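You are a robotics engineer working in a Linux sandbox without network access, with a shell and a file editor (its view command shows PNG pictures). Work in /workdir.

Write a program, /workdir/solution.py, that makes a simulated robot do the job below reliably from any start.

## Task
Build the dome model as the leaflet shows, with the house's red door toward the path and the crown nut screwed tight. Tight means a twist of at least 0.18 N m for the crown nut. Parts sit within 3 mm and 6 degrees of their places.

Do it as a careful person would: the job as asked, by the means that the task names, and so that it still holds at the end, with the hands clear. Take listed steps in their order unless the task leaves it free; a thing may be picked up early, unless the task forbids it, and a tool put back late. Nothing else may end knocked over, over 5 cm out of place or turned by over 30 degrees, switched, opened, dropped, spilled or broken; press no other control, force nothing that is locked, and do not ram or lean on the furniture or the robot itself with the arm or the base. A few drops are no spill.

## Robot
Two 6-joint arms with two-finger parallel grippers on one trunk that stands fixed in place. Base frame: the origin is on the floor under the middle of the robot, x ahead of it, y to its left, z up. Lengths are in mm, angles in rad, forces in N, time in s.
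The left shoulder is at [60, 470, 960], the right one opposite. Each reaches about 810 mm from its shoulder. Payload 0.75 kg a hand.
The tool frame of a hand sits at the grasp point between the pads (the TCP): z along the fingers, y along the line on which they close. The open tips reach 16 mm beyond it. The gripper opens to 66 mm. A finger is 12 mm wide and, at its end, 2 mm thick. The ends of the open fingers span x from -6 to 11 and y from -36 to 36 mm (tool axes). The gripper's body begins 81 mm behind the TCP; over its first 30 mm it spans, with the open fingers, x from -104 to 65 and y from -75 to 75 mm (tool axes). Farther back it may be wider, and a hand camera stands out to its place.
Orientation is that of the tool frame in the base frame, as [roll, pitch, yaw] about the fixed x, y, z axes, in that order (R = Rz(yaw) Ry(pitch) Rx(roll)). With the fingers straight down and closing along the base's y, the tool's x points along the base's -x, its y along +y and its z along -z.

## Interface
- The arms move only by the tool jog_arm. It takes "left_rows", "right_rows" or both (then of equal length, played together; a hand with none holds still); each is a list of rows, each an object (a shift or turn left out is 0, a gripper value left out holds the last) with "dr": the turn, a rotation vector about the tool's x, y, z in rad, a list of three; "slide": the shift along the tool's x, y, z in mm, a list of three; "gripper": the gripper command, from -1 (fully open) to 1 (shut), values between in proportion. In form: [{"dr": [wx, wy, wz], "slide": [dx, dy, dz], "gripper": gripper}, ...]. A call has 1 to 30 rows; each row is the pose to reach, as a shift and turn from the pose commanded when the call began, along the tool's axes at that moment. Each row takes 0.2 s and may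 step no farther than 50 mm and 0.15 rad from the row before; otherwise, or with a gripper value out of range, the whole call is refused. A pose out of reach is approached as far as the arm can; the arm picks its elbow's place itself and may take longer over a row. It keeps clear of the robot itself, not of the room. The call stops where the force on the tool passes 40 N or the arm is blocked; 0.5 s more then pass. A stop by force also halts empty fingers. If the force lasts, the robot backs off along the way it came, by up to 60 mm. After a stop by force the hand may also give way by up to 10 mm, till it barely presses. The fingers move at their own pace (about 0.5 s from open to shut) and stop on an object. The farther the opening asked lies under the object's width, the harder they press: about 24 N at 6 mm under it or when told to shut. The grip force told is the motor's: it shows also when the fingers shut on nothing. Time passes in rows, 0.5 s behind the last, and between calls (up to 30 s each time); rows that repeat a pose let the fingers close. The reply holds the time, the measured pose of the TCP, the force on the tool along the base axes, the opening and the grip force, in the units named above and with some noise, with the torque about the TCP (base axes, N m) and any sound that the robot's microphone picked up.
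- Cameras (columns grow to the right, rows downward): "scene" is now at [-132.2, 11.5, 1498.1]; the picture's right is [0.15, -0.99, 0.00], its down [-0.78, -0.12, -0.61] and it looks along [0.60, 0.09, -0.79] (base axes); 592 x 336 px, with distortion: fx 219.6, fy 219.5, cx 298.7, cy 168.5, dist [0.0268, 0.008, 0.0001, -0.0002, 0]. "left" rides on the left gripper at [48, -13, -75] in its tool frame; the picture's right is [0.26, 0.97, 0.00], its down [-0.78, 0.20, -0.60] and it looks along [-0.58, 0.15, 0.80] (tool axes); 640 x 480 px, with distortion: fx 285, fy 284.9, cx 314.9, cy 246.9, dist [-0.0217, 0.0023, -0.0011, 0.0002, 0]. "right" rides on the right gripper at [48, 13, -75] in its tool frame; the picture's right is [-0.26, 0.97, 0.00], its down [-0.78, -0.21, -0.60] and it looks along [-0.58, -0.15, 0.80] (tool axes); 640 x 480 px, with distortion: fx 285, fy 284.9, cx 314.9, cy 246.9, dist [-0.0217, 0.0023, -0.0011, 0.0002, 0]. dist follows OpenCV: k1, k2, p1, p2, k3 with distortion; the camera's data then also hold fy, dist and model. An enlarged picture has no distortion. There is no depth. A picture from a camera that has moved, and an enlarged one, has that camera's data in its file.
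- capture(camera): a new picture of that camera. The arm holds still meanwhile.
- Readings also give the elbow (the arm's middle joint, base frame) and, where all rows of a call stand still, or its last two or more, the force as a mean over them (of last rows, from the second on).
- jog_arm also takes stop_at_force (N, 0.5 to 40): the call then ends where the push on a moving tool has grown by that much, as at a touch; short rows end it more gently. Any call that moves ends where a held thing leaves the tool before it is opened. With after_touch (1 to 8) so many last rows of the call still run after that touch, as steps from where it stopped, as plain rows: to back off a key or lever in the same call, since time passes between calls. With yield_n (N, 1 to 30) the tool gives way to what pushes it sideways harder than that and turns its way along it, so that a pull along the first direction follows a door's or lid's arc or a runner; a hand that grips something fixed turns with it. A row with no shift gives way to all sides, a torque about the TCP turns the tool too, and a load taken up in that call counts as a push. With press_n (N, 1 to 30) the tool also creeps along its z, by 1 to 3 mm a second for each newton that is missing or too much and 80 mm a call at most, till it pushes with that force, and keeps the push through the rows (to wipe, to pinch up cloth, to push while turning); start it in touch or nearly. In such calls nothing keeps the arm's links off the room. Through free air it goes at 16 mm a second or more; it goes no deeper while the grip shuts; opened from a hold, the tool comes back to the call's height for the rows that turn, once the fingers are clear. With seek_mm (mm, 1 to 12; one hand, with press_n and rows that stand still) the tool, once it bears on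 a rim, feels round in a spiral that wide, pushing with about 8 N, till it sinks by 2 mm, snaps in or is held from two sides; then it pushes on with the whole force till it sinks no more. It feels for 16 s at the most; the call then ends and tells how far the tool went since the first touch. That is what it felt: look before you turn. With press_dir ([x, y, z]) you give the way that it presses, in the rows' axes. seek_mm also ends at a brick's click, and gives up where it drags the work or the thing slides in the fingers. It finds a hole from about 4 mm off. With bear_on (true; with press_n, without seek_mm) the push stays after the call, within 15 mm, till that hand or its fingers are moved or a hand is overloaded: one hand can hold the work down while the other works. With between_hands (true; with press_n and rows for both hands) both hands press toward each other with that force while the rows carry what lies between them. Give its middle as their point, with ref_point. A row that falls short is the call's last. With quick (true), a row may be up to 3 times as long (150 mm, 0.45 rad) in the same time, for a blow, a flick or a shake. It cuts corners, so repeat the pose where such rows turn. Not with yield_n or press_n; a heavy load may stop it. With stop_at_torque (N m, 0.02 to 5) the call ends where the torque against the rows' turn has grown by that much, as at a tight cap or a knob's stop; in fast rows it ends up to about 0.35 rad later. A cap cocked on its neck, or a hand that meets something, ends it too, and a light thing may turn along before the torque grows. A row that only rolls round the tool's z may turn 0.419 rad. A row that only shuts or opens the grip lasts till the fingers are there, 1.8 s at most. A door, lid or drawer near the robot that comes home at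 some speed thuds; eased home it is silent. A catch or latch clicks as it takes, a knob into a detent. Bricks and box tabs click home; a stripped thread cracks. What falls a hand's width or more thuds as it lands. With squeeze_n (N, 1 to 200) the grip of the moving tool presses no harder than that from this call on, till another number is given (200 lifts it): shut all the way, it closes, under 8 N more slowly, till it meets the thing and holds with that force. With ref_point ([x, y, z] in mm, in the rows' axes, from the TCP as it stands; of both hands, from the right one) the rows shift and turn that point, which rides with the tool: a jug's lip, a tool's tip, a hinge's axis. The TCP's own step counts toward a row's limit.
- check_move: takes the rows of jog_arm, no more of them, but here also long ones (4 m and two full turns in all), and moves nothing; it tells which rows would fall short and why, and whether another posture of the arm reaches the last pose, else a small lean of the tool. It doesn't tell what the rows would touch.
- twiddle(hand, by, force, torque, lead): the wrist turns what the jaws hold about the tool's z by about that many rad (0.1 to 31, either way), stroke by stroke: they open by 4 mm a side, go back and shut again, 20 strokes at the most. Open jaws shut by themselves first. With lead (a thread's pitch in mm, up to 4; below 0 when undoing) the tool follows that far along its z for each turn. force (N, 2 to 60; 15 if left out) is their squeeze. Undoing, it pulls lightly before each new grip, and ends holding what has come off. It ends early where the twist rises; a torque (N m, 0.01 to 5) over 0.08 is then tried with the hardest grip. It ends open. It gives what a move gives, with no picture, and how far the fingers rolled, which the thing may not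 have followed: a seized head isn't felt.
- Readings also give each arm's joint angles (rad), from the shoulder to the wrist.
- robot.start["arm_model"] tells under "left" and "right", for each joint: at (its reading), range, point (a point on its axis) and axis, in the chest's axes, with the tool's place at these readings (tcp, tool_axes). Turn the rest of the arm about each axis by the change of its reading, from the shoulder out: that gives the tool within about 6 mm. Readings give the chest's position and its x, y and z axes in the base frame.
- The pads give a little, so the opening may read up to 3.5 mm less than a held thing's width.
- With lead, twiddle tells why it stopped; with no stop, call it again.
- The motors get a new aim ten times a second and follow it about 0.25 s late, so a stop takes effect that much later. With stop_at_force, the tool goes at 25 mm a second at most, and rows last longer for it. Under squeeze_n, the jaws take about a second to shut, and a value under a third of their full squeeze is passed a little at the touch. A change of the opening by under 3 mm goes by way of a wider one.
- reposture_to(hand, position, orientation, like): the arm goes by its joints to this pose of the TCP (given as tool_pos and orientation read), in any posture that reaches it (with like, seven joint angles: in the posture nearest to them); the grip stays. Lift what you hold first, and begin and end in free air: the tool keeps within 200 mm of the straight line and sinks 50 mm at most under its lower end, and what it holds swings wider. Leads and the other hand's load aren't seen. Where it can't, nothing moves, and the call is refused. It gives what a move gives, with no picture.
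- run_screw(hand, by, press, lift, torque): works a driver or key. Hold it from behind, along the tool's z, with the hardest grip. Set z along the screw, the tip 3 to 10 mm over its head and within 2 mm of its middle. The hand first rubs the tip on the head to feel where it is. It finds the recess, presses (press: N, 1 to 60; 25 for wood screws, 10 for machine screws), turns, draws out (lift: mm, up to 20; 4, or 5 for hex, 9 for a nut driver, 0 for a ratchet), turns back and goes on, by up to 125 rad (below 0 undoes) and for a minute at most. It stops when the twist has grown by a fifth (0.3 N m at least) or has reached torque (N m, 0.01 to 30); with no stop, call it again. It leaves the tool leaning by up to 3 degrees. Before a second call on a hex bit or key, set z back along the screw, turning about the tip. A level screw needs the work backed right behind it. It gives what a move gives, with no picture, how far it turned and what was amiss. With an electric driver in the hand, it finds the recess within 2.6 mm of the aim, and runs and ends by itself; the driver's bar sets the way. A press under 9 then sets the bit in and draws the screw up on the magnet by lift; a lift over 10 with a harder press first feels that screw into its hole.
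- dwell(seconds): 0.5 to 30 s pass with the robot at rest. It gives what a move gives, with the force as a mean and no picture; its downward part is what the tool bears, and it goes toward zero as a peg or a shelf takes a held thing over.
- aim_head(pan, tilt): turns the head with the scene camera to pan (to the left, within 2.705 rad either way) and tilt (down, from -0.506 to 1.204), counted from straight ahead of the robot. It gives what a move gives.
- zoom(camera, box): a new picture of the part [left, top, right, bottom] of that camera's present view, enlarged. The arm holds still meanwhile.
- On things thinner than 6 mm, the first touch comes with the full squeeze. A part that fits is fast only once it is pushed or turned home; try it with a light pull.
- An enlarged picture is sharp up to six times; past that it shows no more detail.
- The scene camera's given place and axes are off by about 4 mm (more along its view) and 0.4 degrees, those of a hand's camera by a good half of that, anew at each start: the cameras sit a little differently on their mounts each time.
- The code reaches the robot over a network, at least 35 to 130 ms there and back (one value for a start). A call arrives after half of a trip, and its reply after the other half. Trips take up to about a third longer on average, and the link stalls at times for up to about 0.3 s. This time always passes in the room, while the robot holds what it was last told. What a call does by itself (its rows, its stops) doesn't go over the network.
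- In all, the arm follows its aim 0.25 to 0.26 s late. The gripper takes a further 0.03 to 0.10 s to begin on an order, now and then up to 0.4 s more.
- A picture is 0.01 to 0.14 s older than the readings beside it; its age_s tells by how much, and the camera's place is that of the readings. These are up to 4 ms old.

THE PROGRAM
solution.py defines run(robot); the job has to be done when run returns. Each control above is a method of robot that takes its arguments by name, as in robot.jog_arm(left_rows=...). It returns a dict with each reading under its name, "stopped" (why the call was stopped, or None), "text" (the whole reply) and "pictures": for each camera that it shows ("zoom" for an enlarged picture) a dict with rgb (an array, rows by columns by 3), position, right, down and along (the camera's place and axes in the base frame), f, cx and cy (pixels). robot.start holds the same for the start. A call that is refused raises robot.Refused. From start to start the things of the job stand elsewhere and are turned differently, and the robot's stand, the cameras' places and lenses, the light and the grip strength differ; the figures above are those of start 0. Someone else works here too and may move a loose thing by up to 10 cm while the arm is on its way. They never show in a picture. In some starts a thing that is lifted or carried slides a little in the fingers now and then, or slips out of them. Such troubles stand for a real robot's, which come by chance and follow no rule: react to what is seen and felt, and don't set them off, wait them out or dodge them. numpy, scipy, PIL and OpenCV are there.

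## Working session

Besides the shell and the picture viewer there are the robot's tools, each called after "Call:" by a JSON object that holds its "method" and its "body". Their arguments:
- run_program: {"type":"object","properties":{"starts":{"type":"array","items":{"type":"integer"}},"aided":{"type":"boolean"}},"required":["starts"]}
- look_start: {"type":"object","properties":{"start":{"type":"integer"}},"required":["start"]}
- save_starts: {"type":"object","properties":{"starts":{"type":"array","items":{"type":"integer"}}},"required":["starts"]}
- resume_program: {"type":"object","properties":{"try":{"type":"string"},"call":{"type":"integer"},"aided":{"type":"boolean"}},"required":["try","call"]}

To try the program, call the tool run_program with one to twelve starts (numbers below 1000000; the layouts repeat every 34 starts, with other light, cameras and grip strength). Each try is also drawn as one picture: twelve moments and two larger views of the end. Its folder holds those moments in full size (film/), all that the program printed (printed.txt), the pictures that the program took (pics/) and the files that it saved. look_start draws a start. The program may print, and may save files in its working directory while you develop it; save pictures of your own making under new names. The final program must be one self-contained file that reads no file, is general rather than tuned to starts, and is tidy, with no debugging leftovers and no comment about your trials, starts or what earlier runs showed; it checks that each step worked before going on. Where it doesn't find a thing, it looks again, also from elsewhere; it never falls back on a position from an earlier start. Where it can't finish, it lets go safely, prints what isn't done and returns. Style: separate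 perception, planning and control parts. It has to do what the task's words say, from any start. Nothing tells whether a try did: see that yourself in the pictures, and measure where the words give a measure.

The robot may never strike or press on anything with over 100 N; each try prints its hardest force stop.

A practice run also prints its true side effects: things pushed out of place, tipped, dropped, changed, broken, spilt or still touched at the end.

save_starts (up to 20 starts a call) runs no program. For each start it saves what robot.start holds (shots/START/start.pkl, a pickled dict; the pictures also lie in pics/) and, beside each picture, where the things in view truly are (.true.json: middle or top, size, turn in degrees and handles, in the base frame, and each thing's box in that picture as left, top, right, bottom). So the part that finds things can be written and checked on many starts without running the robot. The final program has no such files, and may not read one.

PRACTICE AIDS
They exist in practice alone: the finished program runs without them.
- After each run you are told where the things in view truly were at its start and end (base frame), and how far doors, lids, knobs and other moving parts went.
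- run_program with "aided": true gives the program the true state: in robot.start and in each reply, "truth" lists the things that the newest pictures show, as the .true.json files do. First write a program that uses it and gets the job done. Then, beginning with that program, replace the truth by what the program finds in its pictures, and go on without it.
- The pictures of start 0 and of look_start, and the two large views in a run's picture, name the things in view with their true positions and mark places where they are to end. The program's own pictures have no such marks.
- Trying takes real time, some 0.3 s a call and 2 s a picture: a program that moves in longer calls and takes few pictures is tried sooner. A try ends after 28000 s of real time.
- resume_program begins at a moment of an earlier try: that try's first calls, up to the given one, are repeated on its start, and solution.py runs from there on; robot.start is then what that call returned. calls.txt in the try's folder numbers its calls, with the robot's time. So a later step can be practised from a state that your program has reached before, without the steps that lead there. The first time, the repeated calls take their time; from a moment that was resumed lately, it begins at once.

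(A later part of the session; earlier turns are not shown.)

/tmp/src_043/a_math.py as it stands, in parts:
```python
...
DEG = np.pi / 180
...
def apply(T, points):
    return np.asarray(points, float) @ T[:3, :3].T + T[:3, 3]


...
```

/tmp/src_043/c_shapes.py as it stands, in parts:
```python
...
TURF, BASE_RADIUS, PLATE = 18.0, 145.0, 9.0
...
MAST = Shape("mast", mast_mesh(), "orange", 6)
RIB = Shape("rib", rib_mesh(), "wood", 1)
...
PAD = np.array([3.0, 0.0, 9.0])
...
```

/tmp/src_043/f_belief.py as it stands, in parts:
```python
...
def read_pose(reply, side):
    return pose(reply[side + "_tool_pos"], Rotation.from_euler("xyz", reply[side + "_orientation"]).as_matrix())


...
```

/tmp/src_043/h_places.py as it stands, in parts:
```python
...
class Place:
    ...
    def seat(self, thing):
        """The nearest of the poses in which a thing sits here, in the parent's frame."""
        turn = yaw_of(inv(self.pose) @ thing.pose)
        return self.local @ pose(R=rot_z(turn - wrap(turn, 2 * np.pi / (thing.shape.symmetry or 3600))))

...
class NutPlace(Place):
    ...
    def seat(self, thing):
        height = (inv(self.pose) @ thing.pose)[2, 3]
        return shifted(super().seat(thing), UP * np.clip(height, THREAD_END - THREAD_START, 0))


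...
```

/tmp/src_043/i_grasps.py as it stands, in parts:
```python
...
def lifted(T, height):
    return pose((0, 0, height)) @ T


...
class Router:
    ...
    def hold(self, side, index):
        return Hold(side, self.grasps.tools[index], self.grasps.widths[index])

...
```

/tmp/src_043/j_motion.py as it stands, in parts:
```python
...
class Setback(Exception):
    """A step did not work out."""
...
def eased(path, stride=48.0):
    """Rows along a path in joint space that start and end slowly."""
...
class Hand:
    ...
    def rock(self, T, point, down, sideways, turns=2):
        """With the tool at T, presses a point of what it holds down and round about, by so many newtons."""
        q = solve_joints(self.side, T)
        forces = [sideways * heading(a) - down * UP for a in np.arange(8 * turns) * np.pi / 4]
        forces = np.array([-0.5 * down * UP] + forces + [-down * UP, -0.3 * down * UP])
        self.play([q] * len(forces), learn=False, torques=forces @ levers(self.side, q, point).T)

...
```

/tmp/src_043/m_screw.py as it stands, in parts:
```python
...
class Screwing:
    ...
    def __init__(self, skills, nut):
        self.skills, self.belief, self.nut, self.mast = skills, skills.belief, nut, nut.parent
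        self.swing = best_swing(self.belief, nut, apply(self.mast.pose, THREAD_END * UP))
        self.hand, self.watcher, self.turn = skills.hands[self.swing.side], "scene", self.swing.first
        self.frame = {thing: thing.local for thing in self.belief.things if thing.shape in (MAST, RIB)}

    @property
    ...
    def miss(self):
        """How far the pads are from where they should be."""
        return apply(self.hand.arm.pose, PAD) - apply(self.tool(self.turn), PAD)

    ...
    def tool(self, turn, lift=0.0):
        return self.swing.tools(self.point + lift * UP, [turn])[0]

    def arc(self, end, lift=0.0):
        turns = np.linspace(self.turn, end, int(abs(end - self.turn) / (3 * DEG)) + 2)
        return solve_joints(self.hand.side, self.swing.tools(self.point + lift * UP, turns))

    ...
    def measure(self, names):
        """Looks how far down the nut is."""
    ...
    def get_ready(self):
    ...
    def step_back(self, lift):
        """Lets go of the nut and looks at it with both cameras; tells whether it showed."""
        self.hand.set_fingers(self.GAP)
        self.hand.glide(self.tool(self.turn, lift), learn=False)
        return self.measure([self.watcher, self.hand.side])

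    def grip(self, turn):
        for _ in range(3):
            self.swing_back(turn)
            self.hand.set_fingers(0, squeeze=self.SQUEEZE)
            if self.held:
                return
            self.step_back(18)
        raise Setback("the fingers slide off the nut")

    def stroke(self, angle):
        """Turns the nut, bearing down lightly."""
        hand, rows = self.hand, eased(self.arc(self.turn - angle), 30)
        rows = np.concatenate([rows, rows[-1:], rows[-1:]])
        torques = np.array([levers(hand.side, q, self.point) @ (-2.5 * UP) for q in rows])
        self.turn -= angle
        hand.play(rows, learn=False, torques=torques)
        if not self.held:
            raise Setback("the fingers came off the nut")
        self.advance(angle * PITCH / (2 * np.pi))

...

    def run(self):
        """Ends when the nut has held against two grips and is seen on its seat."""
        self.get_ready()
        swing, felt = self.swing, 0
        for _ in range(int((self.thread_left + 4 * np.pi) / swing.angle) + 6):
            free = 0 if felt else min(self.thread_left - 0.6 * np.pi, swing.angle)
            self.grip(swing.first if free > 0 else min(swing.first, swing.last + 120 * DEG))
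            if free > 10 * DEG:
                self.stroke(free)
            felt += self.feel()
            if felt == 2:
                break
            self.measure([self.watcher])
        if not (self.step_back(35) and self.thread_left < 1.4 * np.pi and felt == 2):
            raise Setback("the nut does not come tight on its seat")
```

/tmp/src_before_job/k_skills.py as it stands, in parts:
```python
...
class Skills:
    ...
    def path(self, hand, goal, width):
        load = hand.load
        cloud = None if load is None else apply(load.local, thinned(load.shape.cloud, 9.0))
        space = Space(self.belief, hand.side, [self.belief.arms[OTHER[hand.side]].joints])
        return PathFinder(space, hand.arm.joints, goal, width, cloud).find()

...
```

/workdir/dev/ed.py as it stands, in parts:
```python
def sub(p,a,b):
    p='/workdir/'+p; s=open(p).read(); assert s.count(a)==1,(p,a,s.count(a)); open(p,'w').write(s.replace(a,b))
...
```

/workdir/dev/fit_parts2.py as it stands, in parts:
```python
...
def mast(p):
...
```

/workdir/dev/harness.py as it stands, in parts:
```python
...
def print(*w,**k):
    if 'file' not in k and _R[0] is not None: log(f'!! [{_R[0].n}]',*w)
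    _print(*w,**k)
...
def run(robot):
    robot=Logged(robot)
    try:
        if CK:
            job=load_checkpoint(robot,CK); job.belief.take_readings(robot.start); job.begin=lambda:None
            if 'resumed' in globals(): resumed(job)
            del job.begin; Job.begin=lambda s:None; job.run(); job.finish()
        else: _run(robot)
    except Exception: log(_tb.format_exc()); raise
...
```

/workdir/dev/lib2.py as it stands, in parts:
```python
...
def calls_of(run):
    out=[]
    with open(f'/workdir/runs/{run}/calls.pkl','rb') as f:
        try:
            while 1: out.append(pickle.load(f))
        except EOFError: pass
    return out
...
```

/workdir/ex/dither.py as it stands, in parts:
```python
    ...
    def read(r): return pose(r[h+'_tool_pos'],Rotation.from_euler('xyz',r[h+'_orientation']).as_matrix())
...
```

View /workdir/runs/044_start144/film.png

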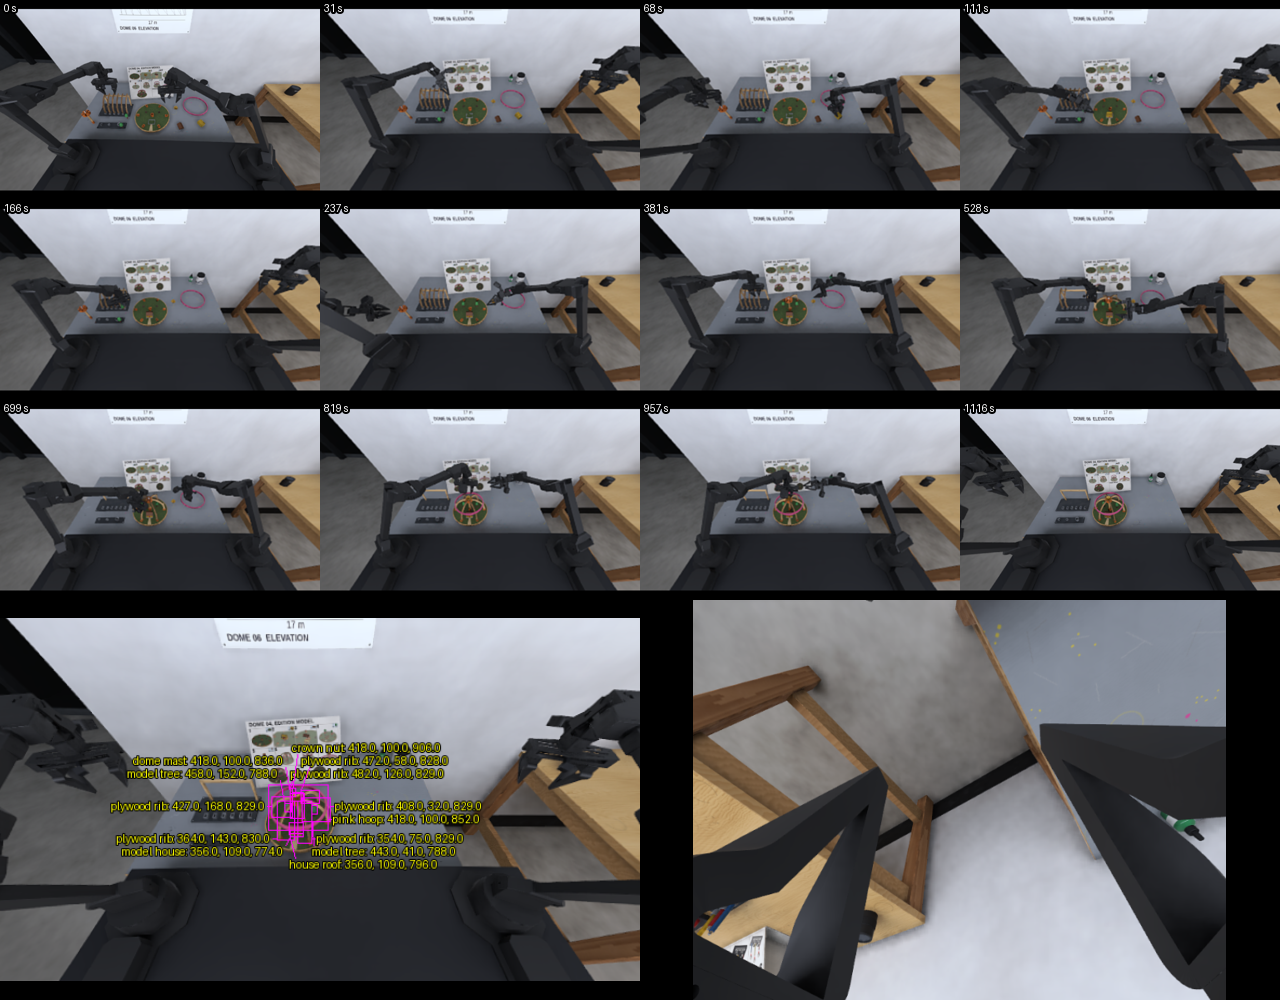

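```bash
cd /workdir; for d in runs/03[6-9]_* runs/04*_start*; do [ -f $d/log.txt ] || continue; if grep -q "is built" $d/log.txt; then a=$(grep "^   nut " $d/log.txt | head -1 | sed 's/.*base//'); b=$(grep "^   nut " $d/log.txt | tail -1 | sed 's/   nut True//'); s=$(grep "swing " $d/log.txt | tail -1 | awk '{print $2,int($3)}'); m=$(grep "inspect" $d/log.txt | tail -1 | grep -o "[01]\.[0-9]*" | sort -n | tail -1); t=$(grep -o "twist [0-9.-]*" $d/log.txt | awk '{print $2}' | sort -n | tail -1); echo "${d#runs/} $s | $a | $b | worst $m tw $t"; fi; done | cut -c1-170
```

```text
036_start52 right -40 |  [-1.92 -0.75  0.68] |  138.2 mast [-0.07 -0.04 17.98 -0.28 -0.07] base [-1.17 -0.24  0.42] | worst 0.59 tw 0.35
037_start34 left -45 |  [ 3.   -0.22 -0.22] |  138.2 mast [-0.19  0.24 17.92 -0.02 -0.21] base [ 3.76 -0.77 -0.17] | worst 0.54 tw 0.27
037_start36 left 0 |  [-6.3  -1.35  0.27] |  138.2 mast [ 0.06  0.2  17.68 -0.26  0.46] base [-6.74 -2.68  0.29] | worst 0.41 tw 0.41
037_start38 right -40 |  [-8.58 -1.36 -0.15] |  138.2 mast [ 0.1   0.12 17.89 -0.19  0.21] base [-8.59 -1.61 -0.24] | worst 0.58 tw 0.30
037_start43 right -40 |  [-6.68 -3.02 -0.04] |  138.2 mast [-0.01 -0.37 17.74  0.14  0.06] base [-7.52 -2.49 -0.35] | worst 0.50 tw 0.42
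037_start46 left -35 |  [-9.67 -3.89  0.31] |  138.2 mast [-0.04 -0.05 18.11  0.46 -0.2 ] base [-10.81  -3.24   0.13] | worst 0.54 tw 0.30
037_start49 right -40 |  [-5.45  0.11 -0.31] |  138.2 mast [ 0.15 -0.04 17.76 -0.2  -0.06] base [-4.59  0.07 -0.4 ] | worst 0.58 tw 0.34
037_start50 left -29 |  [ 0.71 -2.23 -0.17] |  138.2 mast [ 0.08  0.08 18.08  0.34  0.09] base [-0.55 -1.41 -0.25] | worst 0.50 tw 0.31
037_start51 right -35 |  [-0.76 -1.06  0.07] |  138.2 mast [ 0.07  0.18 17.75 -0.08 -0.02] base [-1.83 -1.2  -0.13] | worst 0.52 tw 0.22
037_start76 left 0 |  [-3.45 -1.11  0.31] |  138.21 mast [ 0.04  0.12 17.79 -0.16 -0.08] base [-4.37 -1.02 -0.49] | worst 0.54 tw 0.27
037_start85 right -35 |  [ 3.89 -1.35 -0.12] |  138.2 mast [ 0.25 -0.21 17.98  0.08  0.49] base [ 3.41 -1.52 -0.22] | worst 0.65 tw 0.23
037_start86 right -29 |  [-9.74  0.42  1.09] |  138.2 mast [ 0.19  0.13 17.75  0.03  0.06] base [-9.8   0.28  1.02] | worst 0.55 tw 0.30
038_start69 right -45 |  [-4.94 -2.16 -0.23] |  138.2 mast [-0.   -0.06 17.76 -0.12  0.32] base [-5.53 -2.38 -0.36] | worst 0.51 tw 0.22
039_start43 right -40 |  [-6.73 -2.88 -0.07] |  138.2 mast [-0.33 -0.17 17.56  0.2  -0.01] base [-7.04 -3.29 -0.64] | worst 0.69 tw 0.30
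040_start20 left -35 |  [-1.78  1.22  0.19] |  138.2 mast [ 0.15 -0.03 17.97 -0.03  0.05] base [-2.01  1.25  0.14] | worst 0.57 tw 0.31
040_start22 left -25 |  [-11.99  -0.38   0.54] |  138.2 mast [ 0.    0.04 17.93  0.07  0.07] base [-12.08  -0.02   0.38] | worst 0.52 tw 0.29
040_start23 left -45 |  [-0.38 -0.62  0.48] |  138.2 mast [ 0.06  0.01 18.08  0.22 -0.12] base [-0.42  0.33  0.37] | worst 0.60 tw 0.33
040_start24 left -35 |  [-6.07 -2.93  0.47] |  138.2 mast [-0.15  0.01 17.94  0.07 -0.16] base [-6.06 -1.44  0.44] | worst 0.63 tw 0.36
040_start25 right -40 |  [-6.12 -1.51  0.61] |  138.2 mast [ 0.11 -0.23 17.84  0.1   0.11] base [-6.35 -0.09  0.37] | worst 0.49 tw 0.32
040_start26 right 0 |  [-10.16  -0.18  -0.22] |  138.2 mast [ 0.18  0.1  18.14 -0.14 -0.21] base [-9.66 -0.15 -0.35] | worst 0.62 tw 0.35
040_start28 right 0 |  [-8.5   5.02  0.04] |  138.2 mast [-0.02  0.05 17.78 -0.29 -0.08] base [-8.11  3.99 -0.1 ] | worst 0.56 tw 0.35
040_start29 left -45 |  [-9.52 -0.49 -0.56] |  138.2 mast [ 0.39 -0.27 17.81 -0.03 -0.11] base [-10.01  -1.12  -0.65] | worst 0.53 tw 0.38
040_start31 right 0 |  [ 1.59 -0.92 -0.05] |  138.2 mast [-0.13  0.19 17.78  0.17  0.03] base [ 2.05  0.8  -1.53] | worst 0.55 tw 0.38
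042_start104 left 0 |  [ 1.76 -0.48  0.41] |  138.2 mast [ 0.14  0.24 17.85 -0.35 -0.11] base [ 1.7  -0.45  0.37] | worst 0.57 tw 0.39
042_start107 left -45 |  [-3.47 -2.23 -1.02] |  138.2 mast [ 0.04 -0.2  17.74 -0.2   0.06] base [-4.46 -2.08 -1.12] | worst 0.52 tw 0.25
042_start109 left -45 |  [-1.25  0.22  0.2 ] |  138.2 mast [-0.06  0.09 17.91  0.08 -0.05] base [-2.06 -0.48  0.23] | worst 0.47 tw 0.23
042_start112 left 0 |  [ 0.8  -1.2  -0.09] |  138.2 mast [-0.21 -0.03 17.42  0.76  0.11] base [-0.56 -1.   -4.49] | worst 0.52 tw 0.38
042_start123 right 0 |  [-3.01 -1.56 -0.04] |  138.28 mast [ 0.04  0.14 17.64  0.31  0.11] base [-2.99 -2.79 -0.94] | worst 0.54 tw 0.33
042_start125 left -45 |  [-13.34   0.45   0.01] |  138.2 mast [ 0.13 -0.18 17.91  0.07 -0.03] base [-13.73   0.84  -0.07] | worst 0.59 tw 0.35
042_start126 left -25 |  [-0.01 -1.93 -0.44] |  138.2 mast [ 0.03  0.23 18.07  0.41 -0.09] base [-1.33 -1.04 -0.56] | worst 0.55 tw 0.33
042_start131 left -45 |  [-0.43 -2.11 -0.16] |  138.2 mast [ 0.19 -0.03 17.96 -0.06  0.02] base [-1.21 -2.31 -0.24] | worst 0.52 tw 0.34
042_start132 left -40 |  [-4.15 -2.65 -0.16] |  138.2 mast [-0.05 -0.08 18.25 -0.39 -0.17] base [-3.46 -2.28 -0.03] | worst 0.51 tw 0.34
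042_start32 left -40 |  [-0.8   0.29  0.71] |  138.2 mast [-0.15  0.12 17.8  -0.14  0.16] base [-1.02 -0.02  0.52] | worst 0.54 tw 0.33
042_start33 right -29 |  [-5.63 -1.29 -0.28] |  138.2 mast [ 0.26 -0.06 18.01 -0.46 -0.12] base [-5.31 -1.7  -0.15] | worst 0.55 tw 0.26
044_start136 right -50 |  [-4.87 -1.95 -0.28] |  138.2 mast [-0.05  0.16 17.87  0.05  0.02] base [-5.57 -2.7  -1.24] | worst 0.49 tw 0.22
044_start137 right -45 |  [-1.65 -2.64 -0.03] |  138.2 mast [ 0.06 -0.09 18.26 -0.55  0.37] base [-1.45 -3.75 -0.17] | worst 0.57 tw 0.22
044_start139 right -45 |  [-6.56 -2.62  0.13] |  138.2 mast [ 0.06  0.02 17.85 -0.18  0.14] base [-6.6  -2.84 -0.05] | worst 0.61 tw 0.18
044_start140 right -40 |  [-1.68  0.81  1.38] |  138.2 mast [ 0.03  0.04 17.92 -0.13  0.03] base [-1.21  1.28  1.29] | worst 0.59 tw 0.23
044_start142 left -45 |  [-5.19 -1.47  0.15] |  138.2 mast [-0.02  0.12 17.84 -0.04  0.08] base [-5.66 -1.35  0.1 ] | worst 0.57 tw 0.41
044_start144 left 0 |  [-1.33 -2.01  0.74] |  138.46 mast [-0.2  -0.01 19.06  0.5   0.34] base [-3.46 -0.9  -6.84] | worst 0.68 tw 0.34
044_start156 left -35 |  [0.35 1.71 0.19] |  138.2 mast [-0.03 -0.15 17.98 -0.01 -0.04] base [-0.04  1.98  0.11] | worst 0.78 tw 0.31
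044_start164 right 0 |  [ 1.64 -0.92  0.11] |  138.2 mast [ 0.11 -0.11 18.04 -0.07 -0.11] base [ 1.72 -0.72  0.09] | worst 0.47 tw 0.45
044_start167 right 0 |  [-1.28  0.16  0.22] |  138.2 mast [ 0.07  0.27 17.91 -0.01 -0.14] base [-0.77  0.08  0.07] | worst 0.57 tw 0.41
044_start201 right 0 |  [1.01 0.83 0.47] |  138.2 mast [-0.05 -0.32 17.95  0.04 -0.25] base [1.73 1.88 0.27] | worst 0.56 tw 0.38
```

```bash
cd /workdir/dev; cat > /tmp/c144.py <<'EOF'
import sys; sys.path.insert(0,'/workdir/dev')
from replay import *
np.set_printoptions(precision=2,suppress=True,linewidth=200)
for c in calls_of('044_start144'):
    n,name,a,r=c[:4]
    if 612<=n<=630 and 'left_tool_pos' in r: print(n,name,len(a.get('left_rows',[])),np.array(r['left_tool_pos']),np.array(r['left_orientation'])/DEG,np.array(r['left_contact_force']),np.array(r['left_ft_torque']),r['left_width'],r['left_grip_force'],r['clock'],r.get('stopped'))
EOF
python3 /tmp/c144.py; cat /workdir/src/i_swing.py; cd ..; python3 dev/v.py 2 0.9 044_start144:612,623,631,639
```

```text
613 jog_arm 19 [422.3  98.8 939. ] [179.39  -2.06 103.02] [-0.6  1.3  0.7] [0.13 0.1  0.02] 40.7 0.1 1062.3 None
614 jog_arm 8 [422.4  99.1 922.9] [178.88  -1.72 115.62] [ 0.9 -0.6  2.7] [0.08 0.12 0.04] 40.7 0.1 1064.4 None
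615 jog_arm 1 [422.7 100.2 920.9] [179.11  -1.78 115.62] [ 0.3 -0.5  3.8] [0.03 0.15 0.05] 25.1 19.6 1066.3 None
616 jog_arm 5 [422.5  99.8 920.7] [179.16  -2.18 107.89] [-3.3  4.2  3. ] [0.05 0.13 0.17] 25.5 20.5 1067.8 None
617 jog_arm 5 [422.5  98.2 920.3] [179.62  -2.01  99.41] [-2.2  2.4  4. ] [0.15 0.11 0.06] 25.1 19.7 1069.4 None
618 jog_arm 5 [421.6  97.8 919.9] [179.68  -2.18  91.1 ] [ 7.3 -9.4  0.5] [ 0.07  0.14 -0.01] 24.3 18.1 1071.0 None
619 jog_arm 5 [421.   99.4 920.2] [-179.68   -2.29   83.77] [ 7.5 -7.8 -0.1] [ 0.17 -0.01  0.08] 23.6 18.0 1072.5 None
620 jog_arm 5 [420.8  99.3 920.1] [-179.34   -2.01   76.78] [ 6.7 -7.7  1.6] [0.21 0.06 0.22] 23.6 18.2 1074.0 None
621 jog_arm 5 [420.1  99.8 920. ] [-179.28   -2.41   68.98] [ 7.1 -8.5 -0.2] [0.   0.13 0.3 ] 23.9 18.4 1075.6 None
622 jog_arm 5 [419.6  99.2 920. ] [-178.88   -1.78   60.79] [ 8.7 -9.9  1.8] [0.11 0.04 0.25] 24.7 21.8 1077.3 None
624 jog_arm 17 [423.9 100.7 919.9] [178.59  -1.89 115.34] [ 0.4 -1.9  2.7] [ 0.13  0.1  -0.03] 40.7 0.1 1082.2 None
625 jog_arm 1 [422.9 100.1 917.1] [178.88  -2.23 115.28] [-1.9  0.8  3.4] [-0.09 -0.1   0.07] 23.6 19.8 1084.0 None
626 jog_arm 5 [421.4 100.8 919.3] [179.79  -2.69 107.49] [ -7.6   7.5 -11.5] [-0.02 -0.19 -0.01] 23.6 19.5 1085.6 None
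627 jog_arm 5 [421.7 100.2 919.1] [179.91  -2.46 101.3 ] [ 3.8 -4.6 -0.9] [0.07 0.16 0.34] 23.9 20.3 1087.1 None
628 jog_arm 5 [421.5  99.7 919.2] [-179.79   -2.41   92.7 ] [ 6.3 -6.9 -1.4] [0.03 0.05 0.24] 24.7 20.0 1088.7 None
629 jog_arm 1 [421.5  99.6 919.4] [-179.68   -2.41   90.99] [ 2.8 -2.4 -1.6] [-0.1   0.03  0.  ] 40.7 0.0 1089.6 None
630 jog_arm 5 [422.   98.8 956.6] [-179.79   -2.29   91.27] [ 1.7 -0.8 -3.4] [-0.19 -0.08  0.  ] 40.7 0.1 1091.2 None
# =============================================================================
# Planning: strokes that turn the nut
# =============================================================================

class Swing:
    """A hand that pinches the nut's knurl and swings round the stud, clockwise from one turn to another.

    Few places let the fingers point straight down, so the hand may lean.
    """

    def __init__(self, side, lean):
        self.side, self.lean, self.first, self.last = side, lean, 0.0, 0.0
        self.hold = pinching_tool(KNURL_GRIP * UP, rot_y(lean) @ np.diag([-1.0, 1.0, -1.0]), -UP)

    @property
    def angle(self):
        return self.first - self.last

    def tools(self, point, turns):
        """Tool poses with the underside of the nut at a point."""
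        return np.array([pose(point, rot_z(turn)) for turn in turns]) @ self.hold

    def widen(self, space, point):
        """Takes the longest stretch that the arm can follow."""
        turns = np.arange(720, 0, -5) * DEG
        tools = self.tools(point, turns[:72])
        q = solve_joints(self.side, tools)
        room = np.minimum(joint_room(q), joint_room(solve_joints(self.side, lifted(tools, 15))))
        free = (room > 0.09) & (q[:, 4] > 0.42)
        for i in np.flatnonzero(free):
            free[i] = space.arm_gap(q[i], 42, most=4) > 2
        linked = np.tile(free & np.roll(free, 1) & (np.abs(q - np.roll(q, 1, 0)).max(1) < 0.3), 2)
        begin = 0
        for i in range(1, len(turns)):
            begin = max(begin, i - 60) if linked[i] else i
            if turns[begin] - turns[i] > self.angle + 1e-6:
                self.first, self.last = turns[begin], turns[i]
        return self


def best_swing(belief, nut, point):
    """The hand and the lean that give the longest stroke."""
    swings = []
    for side in SIDES:
        space = Space(belief, side, skip=[nut])
        swings += [Swing(side, lean).widen(space, point) for lean in np.arange(-65, 5, 5) * DEG]
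    return max(swings, key=lambda swing: swing.angle * (1 - 0.2 * abs(swing.lean)))
```

```bash
cd /workdir/dev; cat > /tmp/rise.py <<'EOF'
import sys; sys.path.insert(0,'/workdir/dev')
from replay import *
import re
np.set_printoptions(precision=1,suppress=True,linewidth=220)
allr=[]
for d in sorted(glob.glob('/workdir/runs/04[024]_start*')):
    if not os.path.exists(d+'/log.txt'): continue
    log=open(d+'/log.txt').read()
    m=re.findall(r'swing (\w+) (\S+)',log)
    if not m: continue
    side,lean=m[-1][0],float(m[-1][1]); C={c[0]:c for c in calls_of(os.path.basename(d))}
    S=[(int(a),float(b),float(z)) for a,b,z in re.findall(r'\[(\d+)\] stroke (\S+) to .*\[\s*\S+\s+\S+\s+(\S+?)\s*\]',log)]
    padz=lambda n:apply(read_pose(C[n][3],side),PAD)[2]
    out=[]; ns={s[0] for s in S}
    for n,ang,mz in S:
        k=n-1
        if k in ns: continue
        while not any('gripper' in r for r in C[k][2].get(side+'_rows',[])): k-=1
        g=padz(k); last=n
        while last+1 in ns: last+=1
        top=max(padz(j) for j in range(n,last+1))
        out.append((mz-(padz(n)-g),top-g,g-padz(k-1) if C[k-1][1]=='jog_arm' else np.nan)); allr.append((lean,*out[-1],ang<9))
    o=np.array(out); print(os.path.basename(d),side,round(lean),'miss',o[-5:,0],'rise',o[-5:,1],'max rise %.1f'%o[:,1].max())
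a=np.array(allr)
for name,m in (('upright',a[:,0]>-5),('lean',a[:,0]<-5)):
    b=a[m]; print(name,len(b),'miss pct',np.percentile(b[:,1],[1,10,50,90]),'rise pct',np.percentile(b[:,2],[10,50,90,99,100]),'fit',np.polyfit(b[:,1],b[:,2],1))
    for lo in (-5,-4,-3,-2,-1,0,1):
        c=b[(b[:,1]>=lo)&(b[:,1]<lo+1)]
        if len(c): print('  miss',lo,len(c),'rise',np.percentile(c[:,2],[10,50,90,100]))
EOF
python3 /tmp/rise.py
```

```text
040_start20 left -35 miss [-3.8 -1.8 -2.7 -1.6 -1.5] rise [ 0.5  0.2  2.2  0.8 -0.7] max rise 2.2
040_start22 left -25 miss [ 3.9  1.8 -1.9 -2.1 -2.1] rise [-4.5 -1.9 -0.2 -0.2 -0.3] max rise -0.2
040_start23 left -45 miss [ 9.1 -1.5 -1.6  0.3 -3.2] rise [-10.1  -3.2  -0.9  -0.8  -1.1] max rise -0.8
040_start24 left -35 miss [ 7.9  1.9 -0.7 -0.6  1.4] rise [-6.7 -3.6  0.1 -0.2 -0.4] max rise 0.1
040_start25 right -40 miss [ 4.2  4.1 -1.7 -1.1 -0.8] rise [-6.8 -6.5  0.2 -0.7 -0.5] max rise 0.2
040_start26 right 0 miss [0.5 0.7 0.6 1.4 0.5] rise [-1.2 -2.2 -1.6 -0.2 -0.1] max rise -0.1
040_start28 right 0 miss [-2.5  2.6 -0.8  0.9 -0.2] rise [-0.6 -2.3  0.7 -0.3  0.3] max rise 0.7
040_start29 left -45 miss [-0.   1.4  0.6  0.1  1.3] rise [-1.  -1.  -0.7 -0.9 -1. ] max rise -0.7
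040_start31 right 0 miss [-2.1 -1.9 -2.4  0.1  0.3] rise [-0.5  1.7  1.2  0.2  5.9] max rise 5.9
042_start104 left 0 miss [-2.7 -1.5 -3.4  0.4 -1. ] rise [-0.8 -1.   1.2 -0.2  0.3] max rise 1.2
042_start107 left -45 miss [ 7.6 -0.6 -3.7 -3.1 -2.2] rise [-10.7  -2.   -0.3   0.   -0.2] max rise 0.0
042_start109 left -45 miss [-3.4 -0.3  1.8  0.9  0.1] rise [-1.3 -1.4 -1.5 -1.3 -1.4] max rise -1.3
042_start112 left 0 miss [-0.6 -3.  -2.6 -0.7 -1.3] rise [ 1.7  2.   3.2  1.1 -0.4] max rise 3.2
042_start123 right 0 miss [-0.8 -0.8 -1.1 -0.2 -2.3] rise [-0.8 -1.1 -0.6 -0.3  1. ] max rise 1.0
042_start125 left -45 miss [ 1.4 -2.5 -2.8 -2.1 -1.4] rise [-3.5 -0.5 -0.8 -0.8 -0.6] max rise -0.5
042_start126 left -25 miss [ 4.9  0.1  1.   0.6 -0.1] rise [-5.7 -0.7 -0.  -0.2 -0.5] max rise -0.0
042_start131 left -45 miss [ 8.7 -3.7 -1.5 -2.1 -1.5] rise [-11.   -1.3  -0.9  -1.5  -1.2] max rise -0.9
042_start132 left -40 miss [-12.4  -1.7  -2.5  -1.5  -0.1] rise [13.4 13.2 13.4  3.2  0. ] max rise 13.8
042_start32 left -40 miss [-6.5 -1.6  0.8  0.2 -1.3] rise [6.6 6.4 4.9 2.4 2.6] max rise 6.7
042_start33 right -30 miss [-3.3 -2.7 -0.   1.3 -0.7] rise [ 0.8  0.3  0.2 -0.3 -0.4] max rise 0.8
044_start136 right -50 miss [-2.4 -2.4 -1.  -2.9 -1.9] rise [ 3.9  4.   3.9  0.2 -0.1] max rise 4.5
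044_start137 right -45 miss [-5.  -2.8 -1.  -1.6 -2.8] rise [1.8 3.  3.5 3.6 2.4] max rise 3.6
044_start139 right -45 miss [-0.8 -0.2 -2.1 -1.9 -2.1] rise [-1.7  0.3  0.4  0.4  0.7] max rise 0.7
044_start140 right -40 miss [ 9.2  7.6 -1.2  0.3 -0.5] rise [-12.2 -10.3  -1.   -0.9  -0.2] max rise -0.2
044_start142 left -45 miss [-2.7 -2.2 -1.3  0.2 -2.1] rise [-0.5 -0.1 -0.2 -0.  -0.2] max rise -0.0
044_start144 left 0 miss [-1.3 -1.8 -3.1 -0.2 -3.9] rise [-0.8 -0.1  2.4 -0.2  2.2] max rise 2.4
044_start156 left -35 miss [-0.9  3.8  0.4  0.2 -1.3] rise [ 0.6  0.5  1.8 -0.4 -0.4] max rise 1.8
044_start164 right 0 miss [1.5 0.2 2.  2.2 0.3] rise [-1.6 -0.7 -0.2 -0.1 -0.2] max rise -0.1
044_start167 right 0 miss [ 0.3 -0.   0.3 -0.4  1.3] rise [-0.4 -0.6 -0.3 -0.2 -0.8] max rise -0.2
044_start201 right 0 miss [-0.4 -1.8 -0.7 -3.3 -1.4] rise [-0.3 -1.4 -0.3  1.4  1. ] max rise 1.4
upright 98 miss pct [-3.4 -2.3 -0.1  2. ] rise pct [-2.  -0.7  1.1  3.3  5.9] fit [-0.4 -0.6]
  miss -4 4 rise [1.3 1.8 2.4 2.4]
  miss -3 8 rise [-0.7  0.3  2.4  3.2]
  miss -2 14 rise [-1.3 -0.6  0.8  1.7]
  miss -1 25 rise [-1.3 -0.6  0.5  1.7]
  miss 0 28 rise [-1.5 -0.8 -0.1  5.9]
  miss 1 9 rise [-1.9 -1.3 -0.2 -0.2]
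lean 466 miss pct [-13.7  -5.5   3.   11.8] rise pct [-12.5  -4.3   4.3  13.4  13.8] fit [-1.  -1.4]
  miss -5 13 rise [0.4 2.2 3.7 6.3]
  miss -4 22 rise [-1.2  0.7  2.1  3.7]
  miss -3 31 rise [-0.5  0.3  3.  13.4]
  miss -2 34 rise [-0.9  0.1  3.5 13.2]
  miss -1 24 rise [-1.6 -0.1  0.6  2. ]
  miss 0 15 rise [-1.3 -0.7  2.2  4.9]
  miss 1 26 rise [-5.9 -3.8 -0.2  0.4]
```

```bash
cd /workdir; cat > /tmp/e2.py <<'EOF'
import sys; sys.path.insert(0,'/workdir/dev')
from ed import *
f='src/m_screw.py'
sub(f,'''        self.frame = {thing: thing.local for thing in self.belief.things if thing.shape in (MAST, RIB)}
''','''        self.frame = {thing: lifted(thing.local, TURF - thing.local[2, 3])
                      for thing in self.belief.things if thing.shape in (MAST, RIB)}
        self.sag = 0.0
''')
sub(f,'''    @property
    def held(self):''','''    @property
    def raised(self):
        """The mast has been drawn up in its socket, and the ribs with it."""
        return self.mast.local[2, 3] > TURF + 0.6

    @property
    def held(self):''')
sub(f,'''    def grip(self, turn):
        for _ in range(3):
''','''    def grip(self, turn):
        """Takes hold of the nut, and presses the frame home if it is raised."""
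        for _ in range(3):
''')
sub(f,'''            if self.held:
                return
            self.step_back(18)''','''            if self.held:
                if self.raised:
                    self.hand.rock(self.tool(turn, self.miss[2] - 2), self.point, 8, 1.5, turns=1)
                self.sag = min(self.miss[2] + 1.5, 0)
                return
            self.step_back(18)''')
sub(f,'''        """Turns the nut, bearing down lightly."""
        hand, rows = self.hand, eased(self.arc(self.turn - angle), 30)
''','''        """Turns the nut, bearing down lightly and staying as low as the fingers took hold."""
        hand, rows = self.hand, eased(self.arc(self.turn - angle, self.sag), 30)
''')
sub(f,'''    def run(self):
        """Ends when the nut has held against two grips and is seen on its seat."""
        self.get_ready()
''','''    def tighten(self):
        """Turns the nut till it has held against two grips; tells whether it did."""
''')
sub(f,'''            if felt == 2:
                break
            self.measure([self.watcher])
        if not (self.step_back(35) and self.thread_left < 1.4 * np.pi and felt == 2):
            raise Setback("the nut does not come tight on its seat")
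''','''            if felt == 2:
                return True
            self.measure([self.watcher])
        return False

    def run(self):
        """Ends when the nut is tight and is seen on its seat; a frame that rose meanwhile gets a second round."""
        self.get_ready()
        for _ in range(2):
            tight = self.tighten()
            if not (self.step_back(35) and tight and self.thread_left < 1.4 * np.pi):
                raise Setback("the nut does not come tight on its seat")
            if not self.raised:
                return
''')
EOF
python3 /tmp/e2.py; ls ex | tail -5; cat dev/mk.sh; cat > ex/press.py <<'EOF'
CK='/workdir/runs/044_start144/ck_639.pkl'
def resumed(job): job.tight=False
EOF
grep -l "CK=" ex/*.py | head -3; cat $(grep -l "CK=" ex/*.py | head -1); grep -n "^639\|^ *639" runs/044_start144/calls.txt; tail -5 runs/044_start144/calls.txt | cut -c1-150; grep -c . runs/044_start144/calls.txt
```

```text
e4.py
e5.py
e5c.py
mosaic.py
truenut.py
#!/bin/bash
# usage: mk.sh experiment.py  -> solution.py = src + experiment
cd /workdir; python3 - "$@" <<'P'
import sys,glob
parts=[open(f).read().rstrip('\n')+'\n' for f in sorted(glob.glob('src/*.py'))+sys.argv[1:]]
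open('solution.py','w').write('\n\n'.join(parts))
P
python3 -m py_compile solution.py && wc -l solution.py
ex/ck.py
ex/e3.py
ex/press.py
CK='/workdir/runs/037_start43/ck_395.pkl'
639:639 1104.9 s zoom
637 1104.3 s zoom
638 1104.6 s zoom
639 1104.9 s zoom
640 1110.1 s jog_arm
641 1115.7 s jog_arm
641
```

```bash
cd /workdir; grep "^395 " runs/037_start43/calls.txt; cd dev; python3 - <<'EOF'
from replay import *
for c in calls_of('044_start144'):
    if c[0]==639: print(c[1],list(c[3].keys()))
EOF
cd ..; sed -i 's/job.belief.take_readings(robot.start); job.begin/"left_width" in robot.start and job.belief.take_readings(robot.start); job.begin/' dev/harness.py; dev/mk.sh dev/harness.py ex/press.py
```

```text
395 581.7 s zoom
zoom ['stopped', 'text', '1.67 times; it has an f, cx and cy of its own']
3469 solution.py
```

Call:
{"method": "resume_program", "body": {"try": "044_start144", "call": 639}}

```text
start 144: the program ran to its end; ended at 1174 s after 35 calls; force stops 0; side effects: none; picture: runs/045_start144/film.png
truly, at the start (base frame, mm): plywood rib middle [495.0, 500.0, 818.0], turned 180.0 degrees; plywood rib middle [495.0, 463.0, 818.0], turned 180.0 degrees; plywood rib middle [495.0, 426.0, 818.0], turned 180.0 degrees; plywood rib middle [495.0, 389.0, 818.0], turned 180.0 degrees; plywood rib middle [495.0, 352.0, 818.0], turned 180.0 degrees; plywood rib middle [495.0, 315.0, 818.0], turned 180.0 degrees; model tree middle [403.0, 308.0, 770.0], turned -65.0 degrees; model tree middle [311.0, 322.0, 779.0], turned -115.0 degrees; dome mast middle [353.0, 566.0, 816.0], turned 150.0 degrees; model house middle [359.0, -291.0, 756.0], turned 33.0 degrees; house roof middle [333.0, -127.0, 753.0], turned 17.0 degrees; pink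 hoop middle [555.0, -284.0, 746.0], turned 77.0 degrees; crown nut middle [525.0, -104.0, 748.0], turned 13.0 degrees; round turf base middle [420.0, 100.0, 761.0], turned -90.0 degrees; leaflet middle [744.0, 128.0, 873.0], turned -83.0 degrees
truly, at the end (base frame, mm): plywood rib middle [366.0, 143.0, 828.0], turned 142.0 degrees; plywood rib middle [354.0, 76.0, 828.0], turned -159.0 degrees; plywood rib middle [429.0, 167.0, 828.0], turned 81.0 degrees; plywood rib middle [407.0, 32.0, 827.0], turned -98.0 degrees; plywood rib middle [483.0, 124.0, 828.0], turned 22.0 degrees; plywood rib middle [472.0, 56.0, 827.0], turned -39.0 degrees; model tree middle [443.0, 40.0, 788.0], turned -153.0 degrees; model tree middle [459.0, 150.0, 788.0], turned -138.0 degrees; dome mast middle [418.0, 100.0, 834.0], turned -163.0 degrees; model house middle [357.0, 109.0, 774.0], turned -99.0 degrees; house roof middle [357.0, 109.0, 796.0], turned 81.0 degrees; pink hoop middle [419.0, 99.0, 851.0], turned 159.0 degrees; crown nut middle [419.0, 99.0, 905.0], turned -13.0 degrees
The model is built and the crown nut is tight.
```

```bash
cd /workdir; cat runs/045_start144/log.txt | cut -c1-170
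```

```text
== checkpoint 639 screw
   [643] look right: base:0.70/275 hoop:0.85/130 rack:0.80/85 rib:0.69/54 rib:0.78/39 rib:0.74/37 roof:0.72/31 tree:0.83/23 mast:0.74/20 rib:0.82/20 house:0.67/19 nut:0.5
   [644] look left: hoop:0.83/218 base:0.77/197 rack:0.59/114 rib:0.85/57 rib:0.80/53 mast:0.73/50 rib:0.78/43 rib:0.68/34 tree:0.83/22 nut:0.72/11 rib:0.71/10
   [646] look left: hoop:0.81/227 base:0.74/209 mast:0.70/61 rib:0.85/60 rib:0.79/59 rib:0.84/39 rib:0.76/25 nut:0.69/13 rib:0.76/12
   [647] look right: base:0.73/168 hoop:0.83/152 rib:0.77/65 rib:0.79/65 rib:0.78/50 mast:0.84/34 rib:0.86/34 nut:0.64/22 rib:0.86/15
   nut True 138.3 mast [ 0.06 -0.02 19.    0.38  0.12] base [-3.44 -0.36 -7.08]
   swing left 0.0 474.99999999999994 175.0 right
   [652] stroke 8 to 287 twist -0.04 w 23.6 18.6 [-0.26 -0.28 -5.13]
   [653] stroke 8 to 279 twist 0.25 w 23.9 19.6 [-0.57  0.4  -4.51]
   [654] stroke 8 to 271 twist 0.22 w 24.7 20.0 [ 0.2  -1.52 -4.25]
   [655] look right: base:0.76/164 hoop:0.82/151 rib:0.80/65 rib:0.81/64 rib:0.72/49 mast:0.83/39 rib:0.84/31 nut:0.46/22 rib:0.87/15
   nut True 138.2 mast [ 0.07 -0.   18.32  0.32  0.22] base [-3.58 -0.18 -7.28]
   [658] stroke 8 to 287 twist -0.05 w 23.9 19.1 [-0.24  0.54 -3.86]
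   [659] stroke 8 to 279 twist 0.30 w 23.6 18.2 [-0.29  1.11 -3.86]
   [660] stroke 8 to 271 twist 0.31 w 24.3 20.3 [-0.27  1.78 -3.58]
   [661] stroke 8 to 263 twist 0.21 w 25.1 20.1 [ 1.42  2.27 -3.08]
   [664] look right: base:0.78/160 hoop:0.81/150 rib:0.77/66 rib:0.75/65 rib:0.76/59 mast:0.83/42 nut:0.50/33 rib:0.81/32 rib:0.76/16
   [665] look left: base:0.76/251 hoop:0.82/221 mast:0.75/71 rib:0.80/50 rib:0.61/46 rib:0.79/30 rib:0.80/24 nut:0.66/13 rib:0.70/11 rib:0.74/10
   nut True 138.2 mast [ 0.09 -0.01 18.49  0.32  0.04] base [-2.94 -0.74 -8.34]
   [668] look left: base:0.67/288 rack:0.58/178 hoop:0.68/120 rib:0.64/63 rib:0.65/46 rib:0.79/41 rib:0.69/39 mast:0.71/25 house:0.38/25 roof:0.69/25 rib:0.66/18 tree:0.6
   [670] look right: base:0.66/265 hoop:0.81/116 rib:0.72/63 rib:0.70/49 rack:0.67/45 rib:0.80/44 rib:0.60/41 mast:0.71/28 house:0.42/21 roof:0.60/19 rib:0.76/17 rib:0.76
   [671] look left: base:0.63/274 hoop:0.80/205 rib:0.60/130 rib:0.79/80 rib:0.80/73 rib:0.82/67 mast:0.82/40 roof:0.78/38 rib:0.84/34 house:0.77/31 rib:0.74/30 tree:0.78
   [672] look right: base:0.61/287 hoop:0.81/202 rib:0.77/104 rib:0.82/85 rib:0.84/70 rib:0.77/63 mast:0.80/42 rib:0.81/33 roof:0.78/30 rib:0.82/27 house:0.35/21 tree:0.8
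   inspect house 0.19 roof 0.04 right tree 0.07 left tree 0.09 mast 0.61 rib 1 0.25 rib 2 0.49 rib 3 0.45 rib 4 0.37 rib 5 0.32 rib 6 0.43 hoop 0.31 crown nut 0.07
== checkpoint 672 screw
!! [674] The model is built and the crown nut is tight.
```

```bash
cd /workdir; grep -n "!!" -B9 -A16 runs/044_start156/log.txt | grep -v "look scene" | cut -c1-190 | head -90; grep inspect runs/044_start156/log.txt; echo; grep -n "!! .*lost" -B7 -A10 runs/044_start164/log.txt | cut -c1-190
```

```text
199-   [247] look right: rib:0.78/136
200-   [250] grip 13.0 14.0 32.2 [ 0.19 -0.49 -0.14  0.13 -0.09 -0.6 ]
201-   [253] look right: rib:0.80/88
202-   in hand [ 0.32  0.06 -0.45  0.5  -0.34 -1.66] w 12.8
203-[253] step rib set in 1.93 0.0s
204-   [259] look right: rib:0.46/102
205-   [259] SLID rib [-5.35 -0.52  8.3   1.09 -7.08 -0.95] right:0.46>0.84
206-   in hand [-7.01 -0.22  8.55 -0.02 -4.12 -0.4 ] w 12.5
207-   [261] look left: base:0.75/305 mast:0.84/90 rib:0.72/66 roof:0.70/39 hoop:0.86/24 tree:0.85/21 rack:0.78/11 house:0.37/4
208:!! [261] Setback: the rib slid in the fingers
209-== checkpoint 261 recover
212-   [269] look left: base:0.62/305 rack:0.56/162 hoop:0.84/96 mast:0.65/59 rib:0.86/32 house:0.30/30 roof:0.60/30 tree:0.66/27 nut:0.50/18 rib:0.79/16
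213-   [270] look left: base:0.66/292 mast:0.76/107 roof:0.70/49 house:0.53/39 tree:0.76/35
215-   inspect house 0.29 roof 0.29 right tree 0.16 left tree 0.14 mast 0.14
216-== checkpoint 271 rib 1
217-[271] step rib hand over 3.36 left [-59.     0.   117.59] 6.0 0.0s
218-   [272] ! stopped in row 23 (right hand): the held thing left the tool; the commanded pose is now the measured one heard: thud
219:!! [272] Setback: the right arm stopped: stopped in row 23 (right hand): the held thing left the tool; the commanded pose is now the measured one
220-== checkpoint 272 recover
223-   [280] admit scene rib False [1.] []
224-   [281] admit scene rib False [1.] []
226-   [283] admit scene rib False [0.1 0.1] [0.33 0.59]
227-   [284] admit scene rib True [0.66 0.62] [0.75 0.66] [356.18 -84.27 768.28] [-0.54  0.83 -0.12] 164
228-   [286] look right: base:0.73/280 nut:0.81/55 tree:0.79/17
229-   [287] admit right rib True [0.17 0.19 0.19] [0.67 0.71 0.65] [357.11 -83.84 766.73] [-0.45  0.89 -0.03] 172
230-   [289] look left: base:0.74/302 rack:0.75/197 rib:0.82/73 rib:0.70/68 mast:0.76/65 hoop:0.84/45 house:0.45/36 roof:0.63/26 tree:0.73/24 tree:0.69/22 nut:0.82/22
231-   [291] look right: base:0.72/300 rack:0.69/115 rib:0.84/87 mast:0.74/46 roof:0.67/30 tree:0.70/26 house:0.68/23 rib:0.71/19 tree:0.72/16 rib:0.61/14
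232-   [292] look left: base:0.79/299 mast:0.74/104 house:0.70/51 roof:0.79/46 tree:0.84/34 tree:0.78/31
233-   [293] look right: base:0.74/301 mast:0.69/82 roof:0.84/46 tree:0.82/38 tree:0.73/27 house:0.80/22
234-   inspect house 0.20 roof 0.30 right tree 0.14 left tree 0.11 mast 0.12
235-== checkpoint 293 rib 1
--
571-   [754] look right: hoop:0.82/190 base:0.82/150 rib:0.81/109 rib:0.81/79 rib:0.80/76 rib:0.81/67 mast:0.83/66 rib:0.85/36 nut:0.71/29 rib:0.72/15
572-   [755] look left: hoop:0.85/222 rib:0.69/64 base:0.84/58 mast:0.77/34 rib:0.77/34 nut:0.76/26 rib:0.83/25 rib:0.82/24 rib:0.68/2
573-   nut True 138.2 mast [-0.03 -0.15 17.98 -0.01 -0.04] base [-0.04  1.98  0.11]
574-   [757] look left: base:0.66/276 rack:0.77/127 hoop:0.74/120 rib:0.55/69 rib:0.74/49 rib:0.78/47 rib:0.73/43 mast:0.52/30 nut:0.54/15 house:0.49/14 roof:0.65/14 tree:0.67/12
575-   [759] look right: base:0.68/270 hoop:0.79/120 rib:0.75/58 rib:0.61/54 rib:0.72/53 rack:0.60/52 rib:0.67/52 mast:0.63/28 nut:0.67/15 house:0.67/14 roof:0.73/12 tree:0.64/10
576-   [760] look left: base:0.66/265 hoop:0.73/211 rib:0.53/119 rib:0.76/85 rib:0.84/80 rib:0.80/75 mast:0.72/46 roof:0.81/23 tree:0.67/19 nut:0.51/18
577-   [761] look right: base:0.66/273 hoop:0.79/206 rib:0.74/102 rib:0.65/87 rib:0.82/82 rib:0.75/77 mast:0.78/39 house:0.74/23 roof:0.72/23 tree:0.67/19 rib:0.81/16 nut:0.71/12
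578-   inspect house 0.24 roof 0.33 right tree 0.03 left tree 0.05 mast 0.58 rib 1 0.10 rib 2 0.78 rib 3 0.32 rib 4 0.28 rib 5 0.15 rib 6 0.21 hoop 0.22 crown nut 0.09
579-== checkpoint 761 screw
580:!! [763] The model is built and the crown nut is tight.
   inspect house 0.29 roof 0.29 right tree 0.16 left tree 0.14 mast 0.14
   inspect house 0.20 roof 0.30 right tree 0.14 left tree 0.11 mast 0.12
   inspect house 0.19 roof 0.32 right tree 0.11 left tree 0.04 mast 0.11 rib 1 0.22 rib 2 0.67 rib 3 0.23 rib 4 0.13 rib 5 0.11 rib 6 0.11 hoop 0.48
   inspect house 0.24 roof 0.33 right tree 0.03 left tree 0.05 mast 0.58 rib 1 0.10 rib 2 0.78 rib 3 0.32 rib 4 0.28 rib 5 0.15 rib 6 0.21 hoop 0.22 crown nut 0.09

38-   [54] admit scene mast True [ 0.11  0.45  0.45  0.47  0.1   0.11 -0.11] [0.24 0.43 0.59 0.7  0.69 0.64 0.57 0.69] [404.78 182.65 799.79] [-0.6   0.18  0.78] 28
39-   [57] look left: base:0.70/272 rack:0.51/260 rib:0.84/88 rib:0.84/79 rib:0.79/53 rib:0.78/46
40-   [58] admit left mast True [ 0.    0.45  0.46  0.47  0.21  0.2  -0.06  0.47] [0.   0.07 0.29 0.47 0.39 0.44 0.47 0.44] [402.21 182.31 802.64] [-0.6   0.17  0.78] 27
41-== checkpoint 58 house
42-[58] step house pick 0.33 right [ 0.  0. 21.] 34.0 0.5s
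43-   [61] look right: base:0.76/266 house:0.85/57 rack:0.63/47 tree:0.84/26
44-   [64] look right: house:0.01/109
45:!! [64] Setback: the right hand lost sight of the house
46-== checkpoint 64 recover
47-   [71] look scene: base:0.75/317 rack:0.75/252 mast:0.75/47 rib:0.81/41 rib:0.85/39 rib:0.82/38 rib:0.86/35 rib:0.84/34 rib:0.86/29 tree:0.85/17 tree:0.86/14
48-   [72] look scene: base:0.74/306 hoop:0.85/149 house:0.00/49 nut:0.82/27 roof:0.78/20
49-   [73] look scene: house:0.00/107
50-   [74] look scene: house:0.00/108
51-   [75] admit scene house False [1.] []
52-   [76] admit scene house False [1.] []
53-   [77] look scene: base:0.77/311 rack:0.74/258 mast:0.74/44 rib:0.81/40 rib:0.87/40 rib:0.82/38 rib:0.86/35 rib:0.82/32 rib:0.86/29 tree:0.84/17 tree:0.85/14
54-   [78] admit scene house True [0.75] [] [ 272.46 -175.3   755.79] [0.01 0.   1.  ] -65
55-   [80] look right: base:0.78/284 roof:0.72/37 hoop:0.86/34 nut:0.82/34
```

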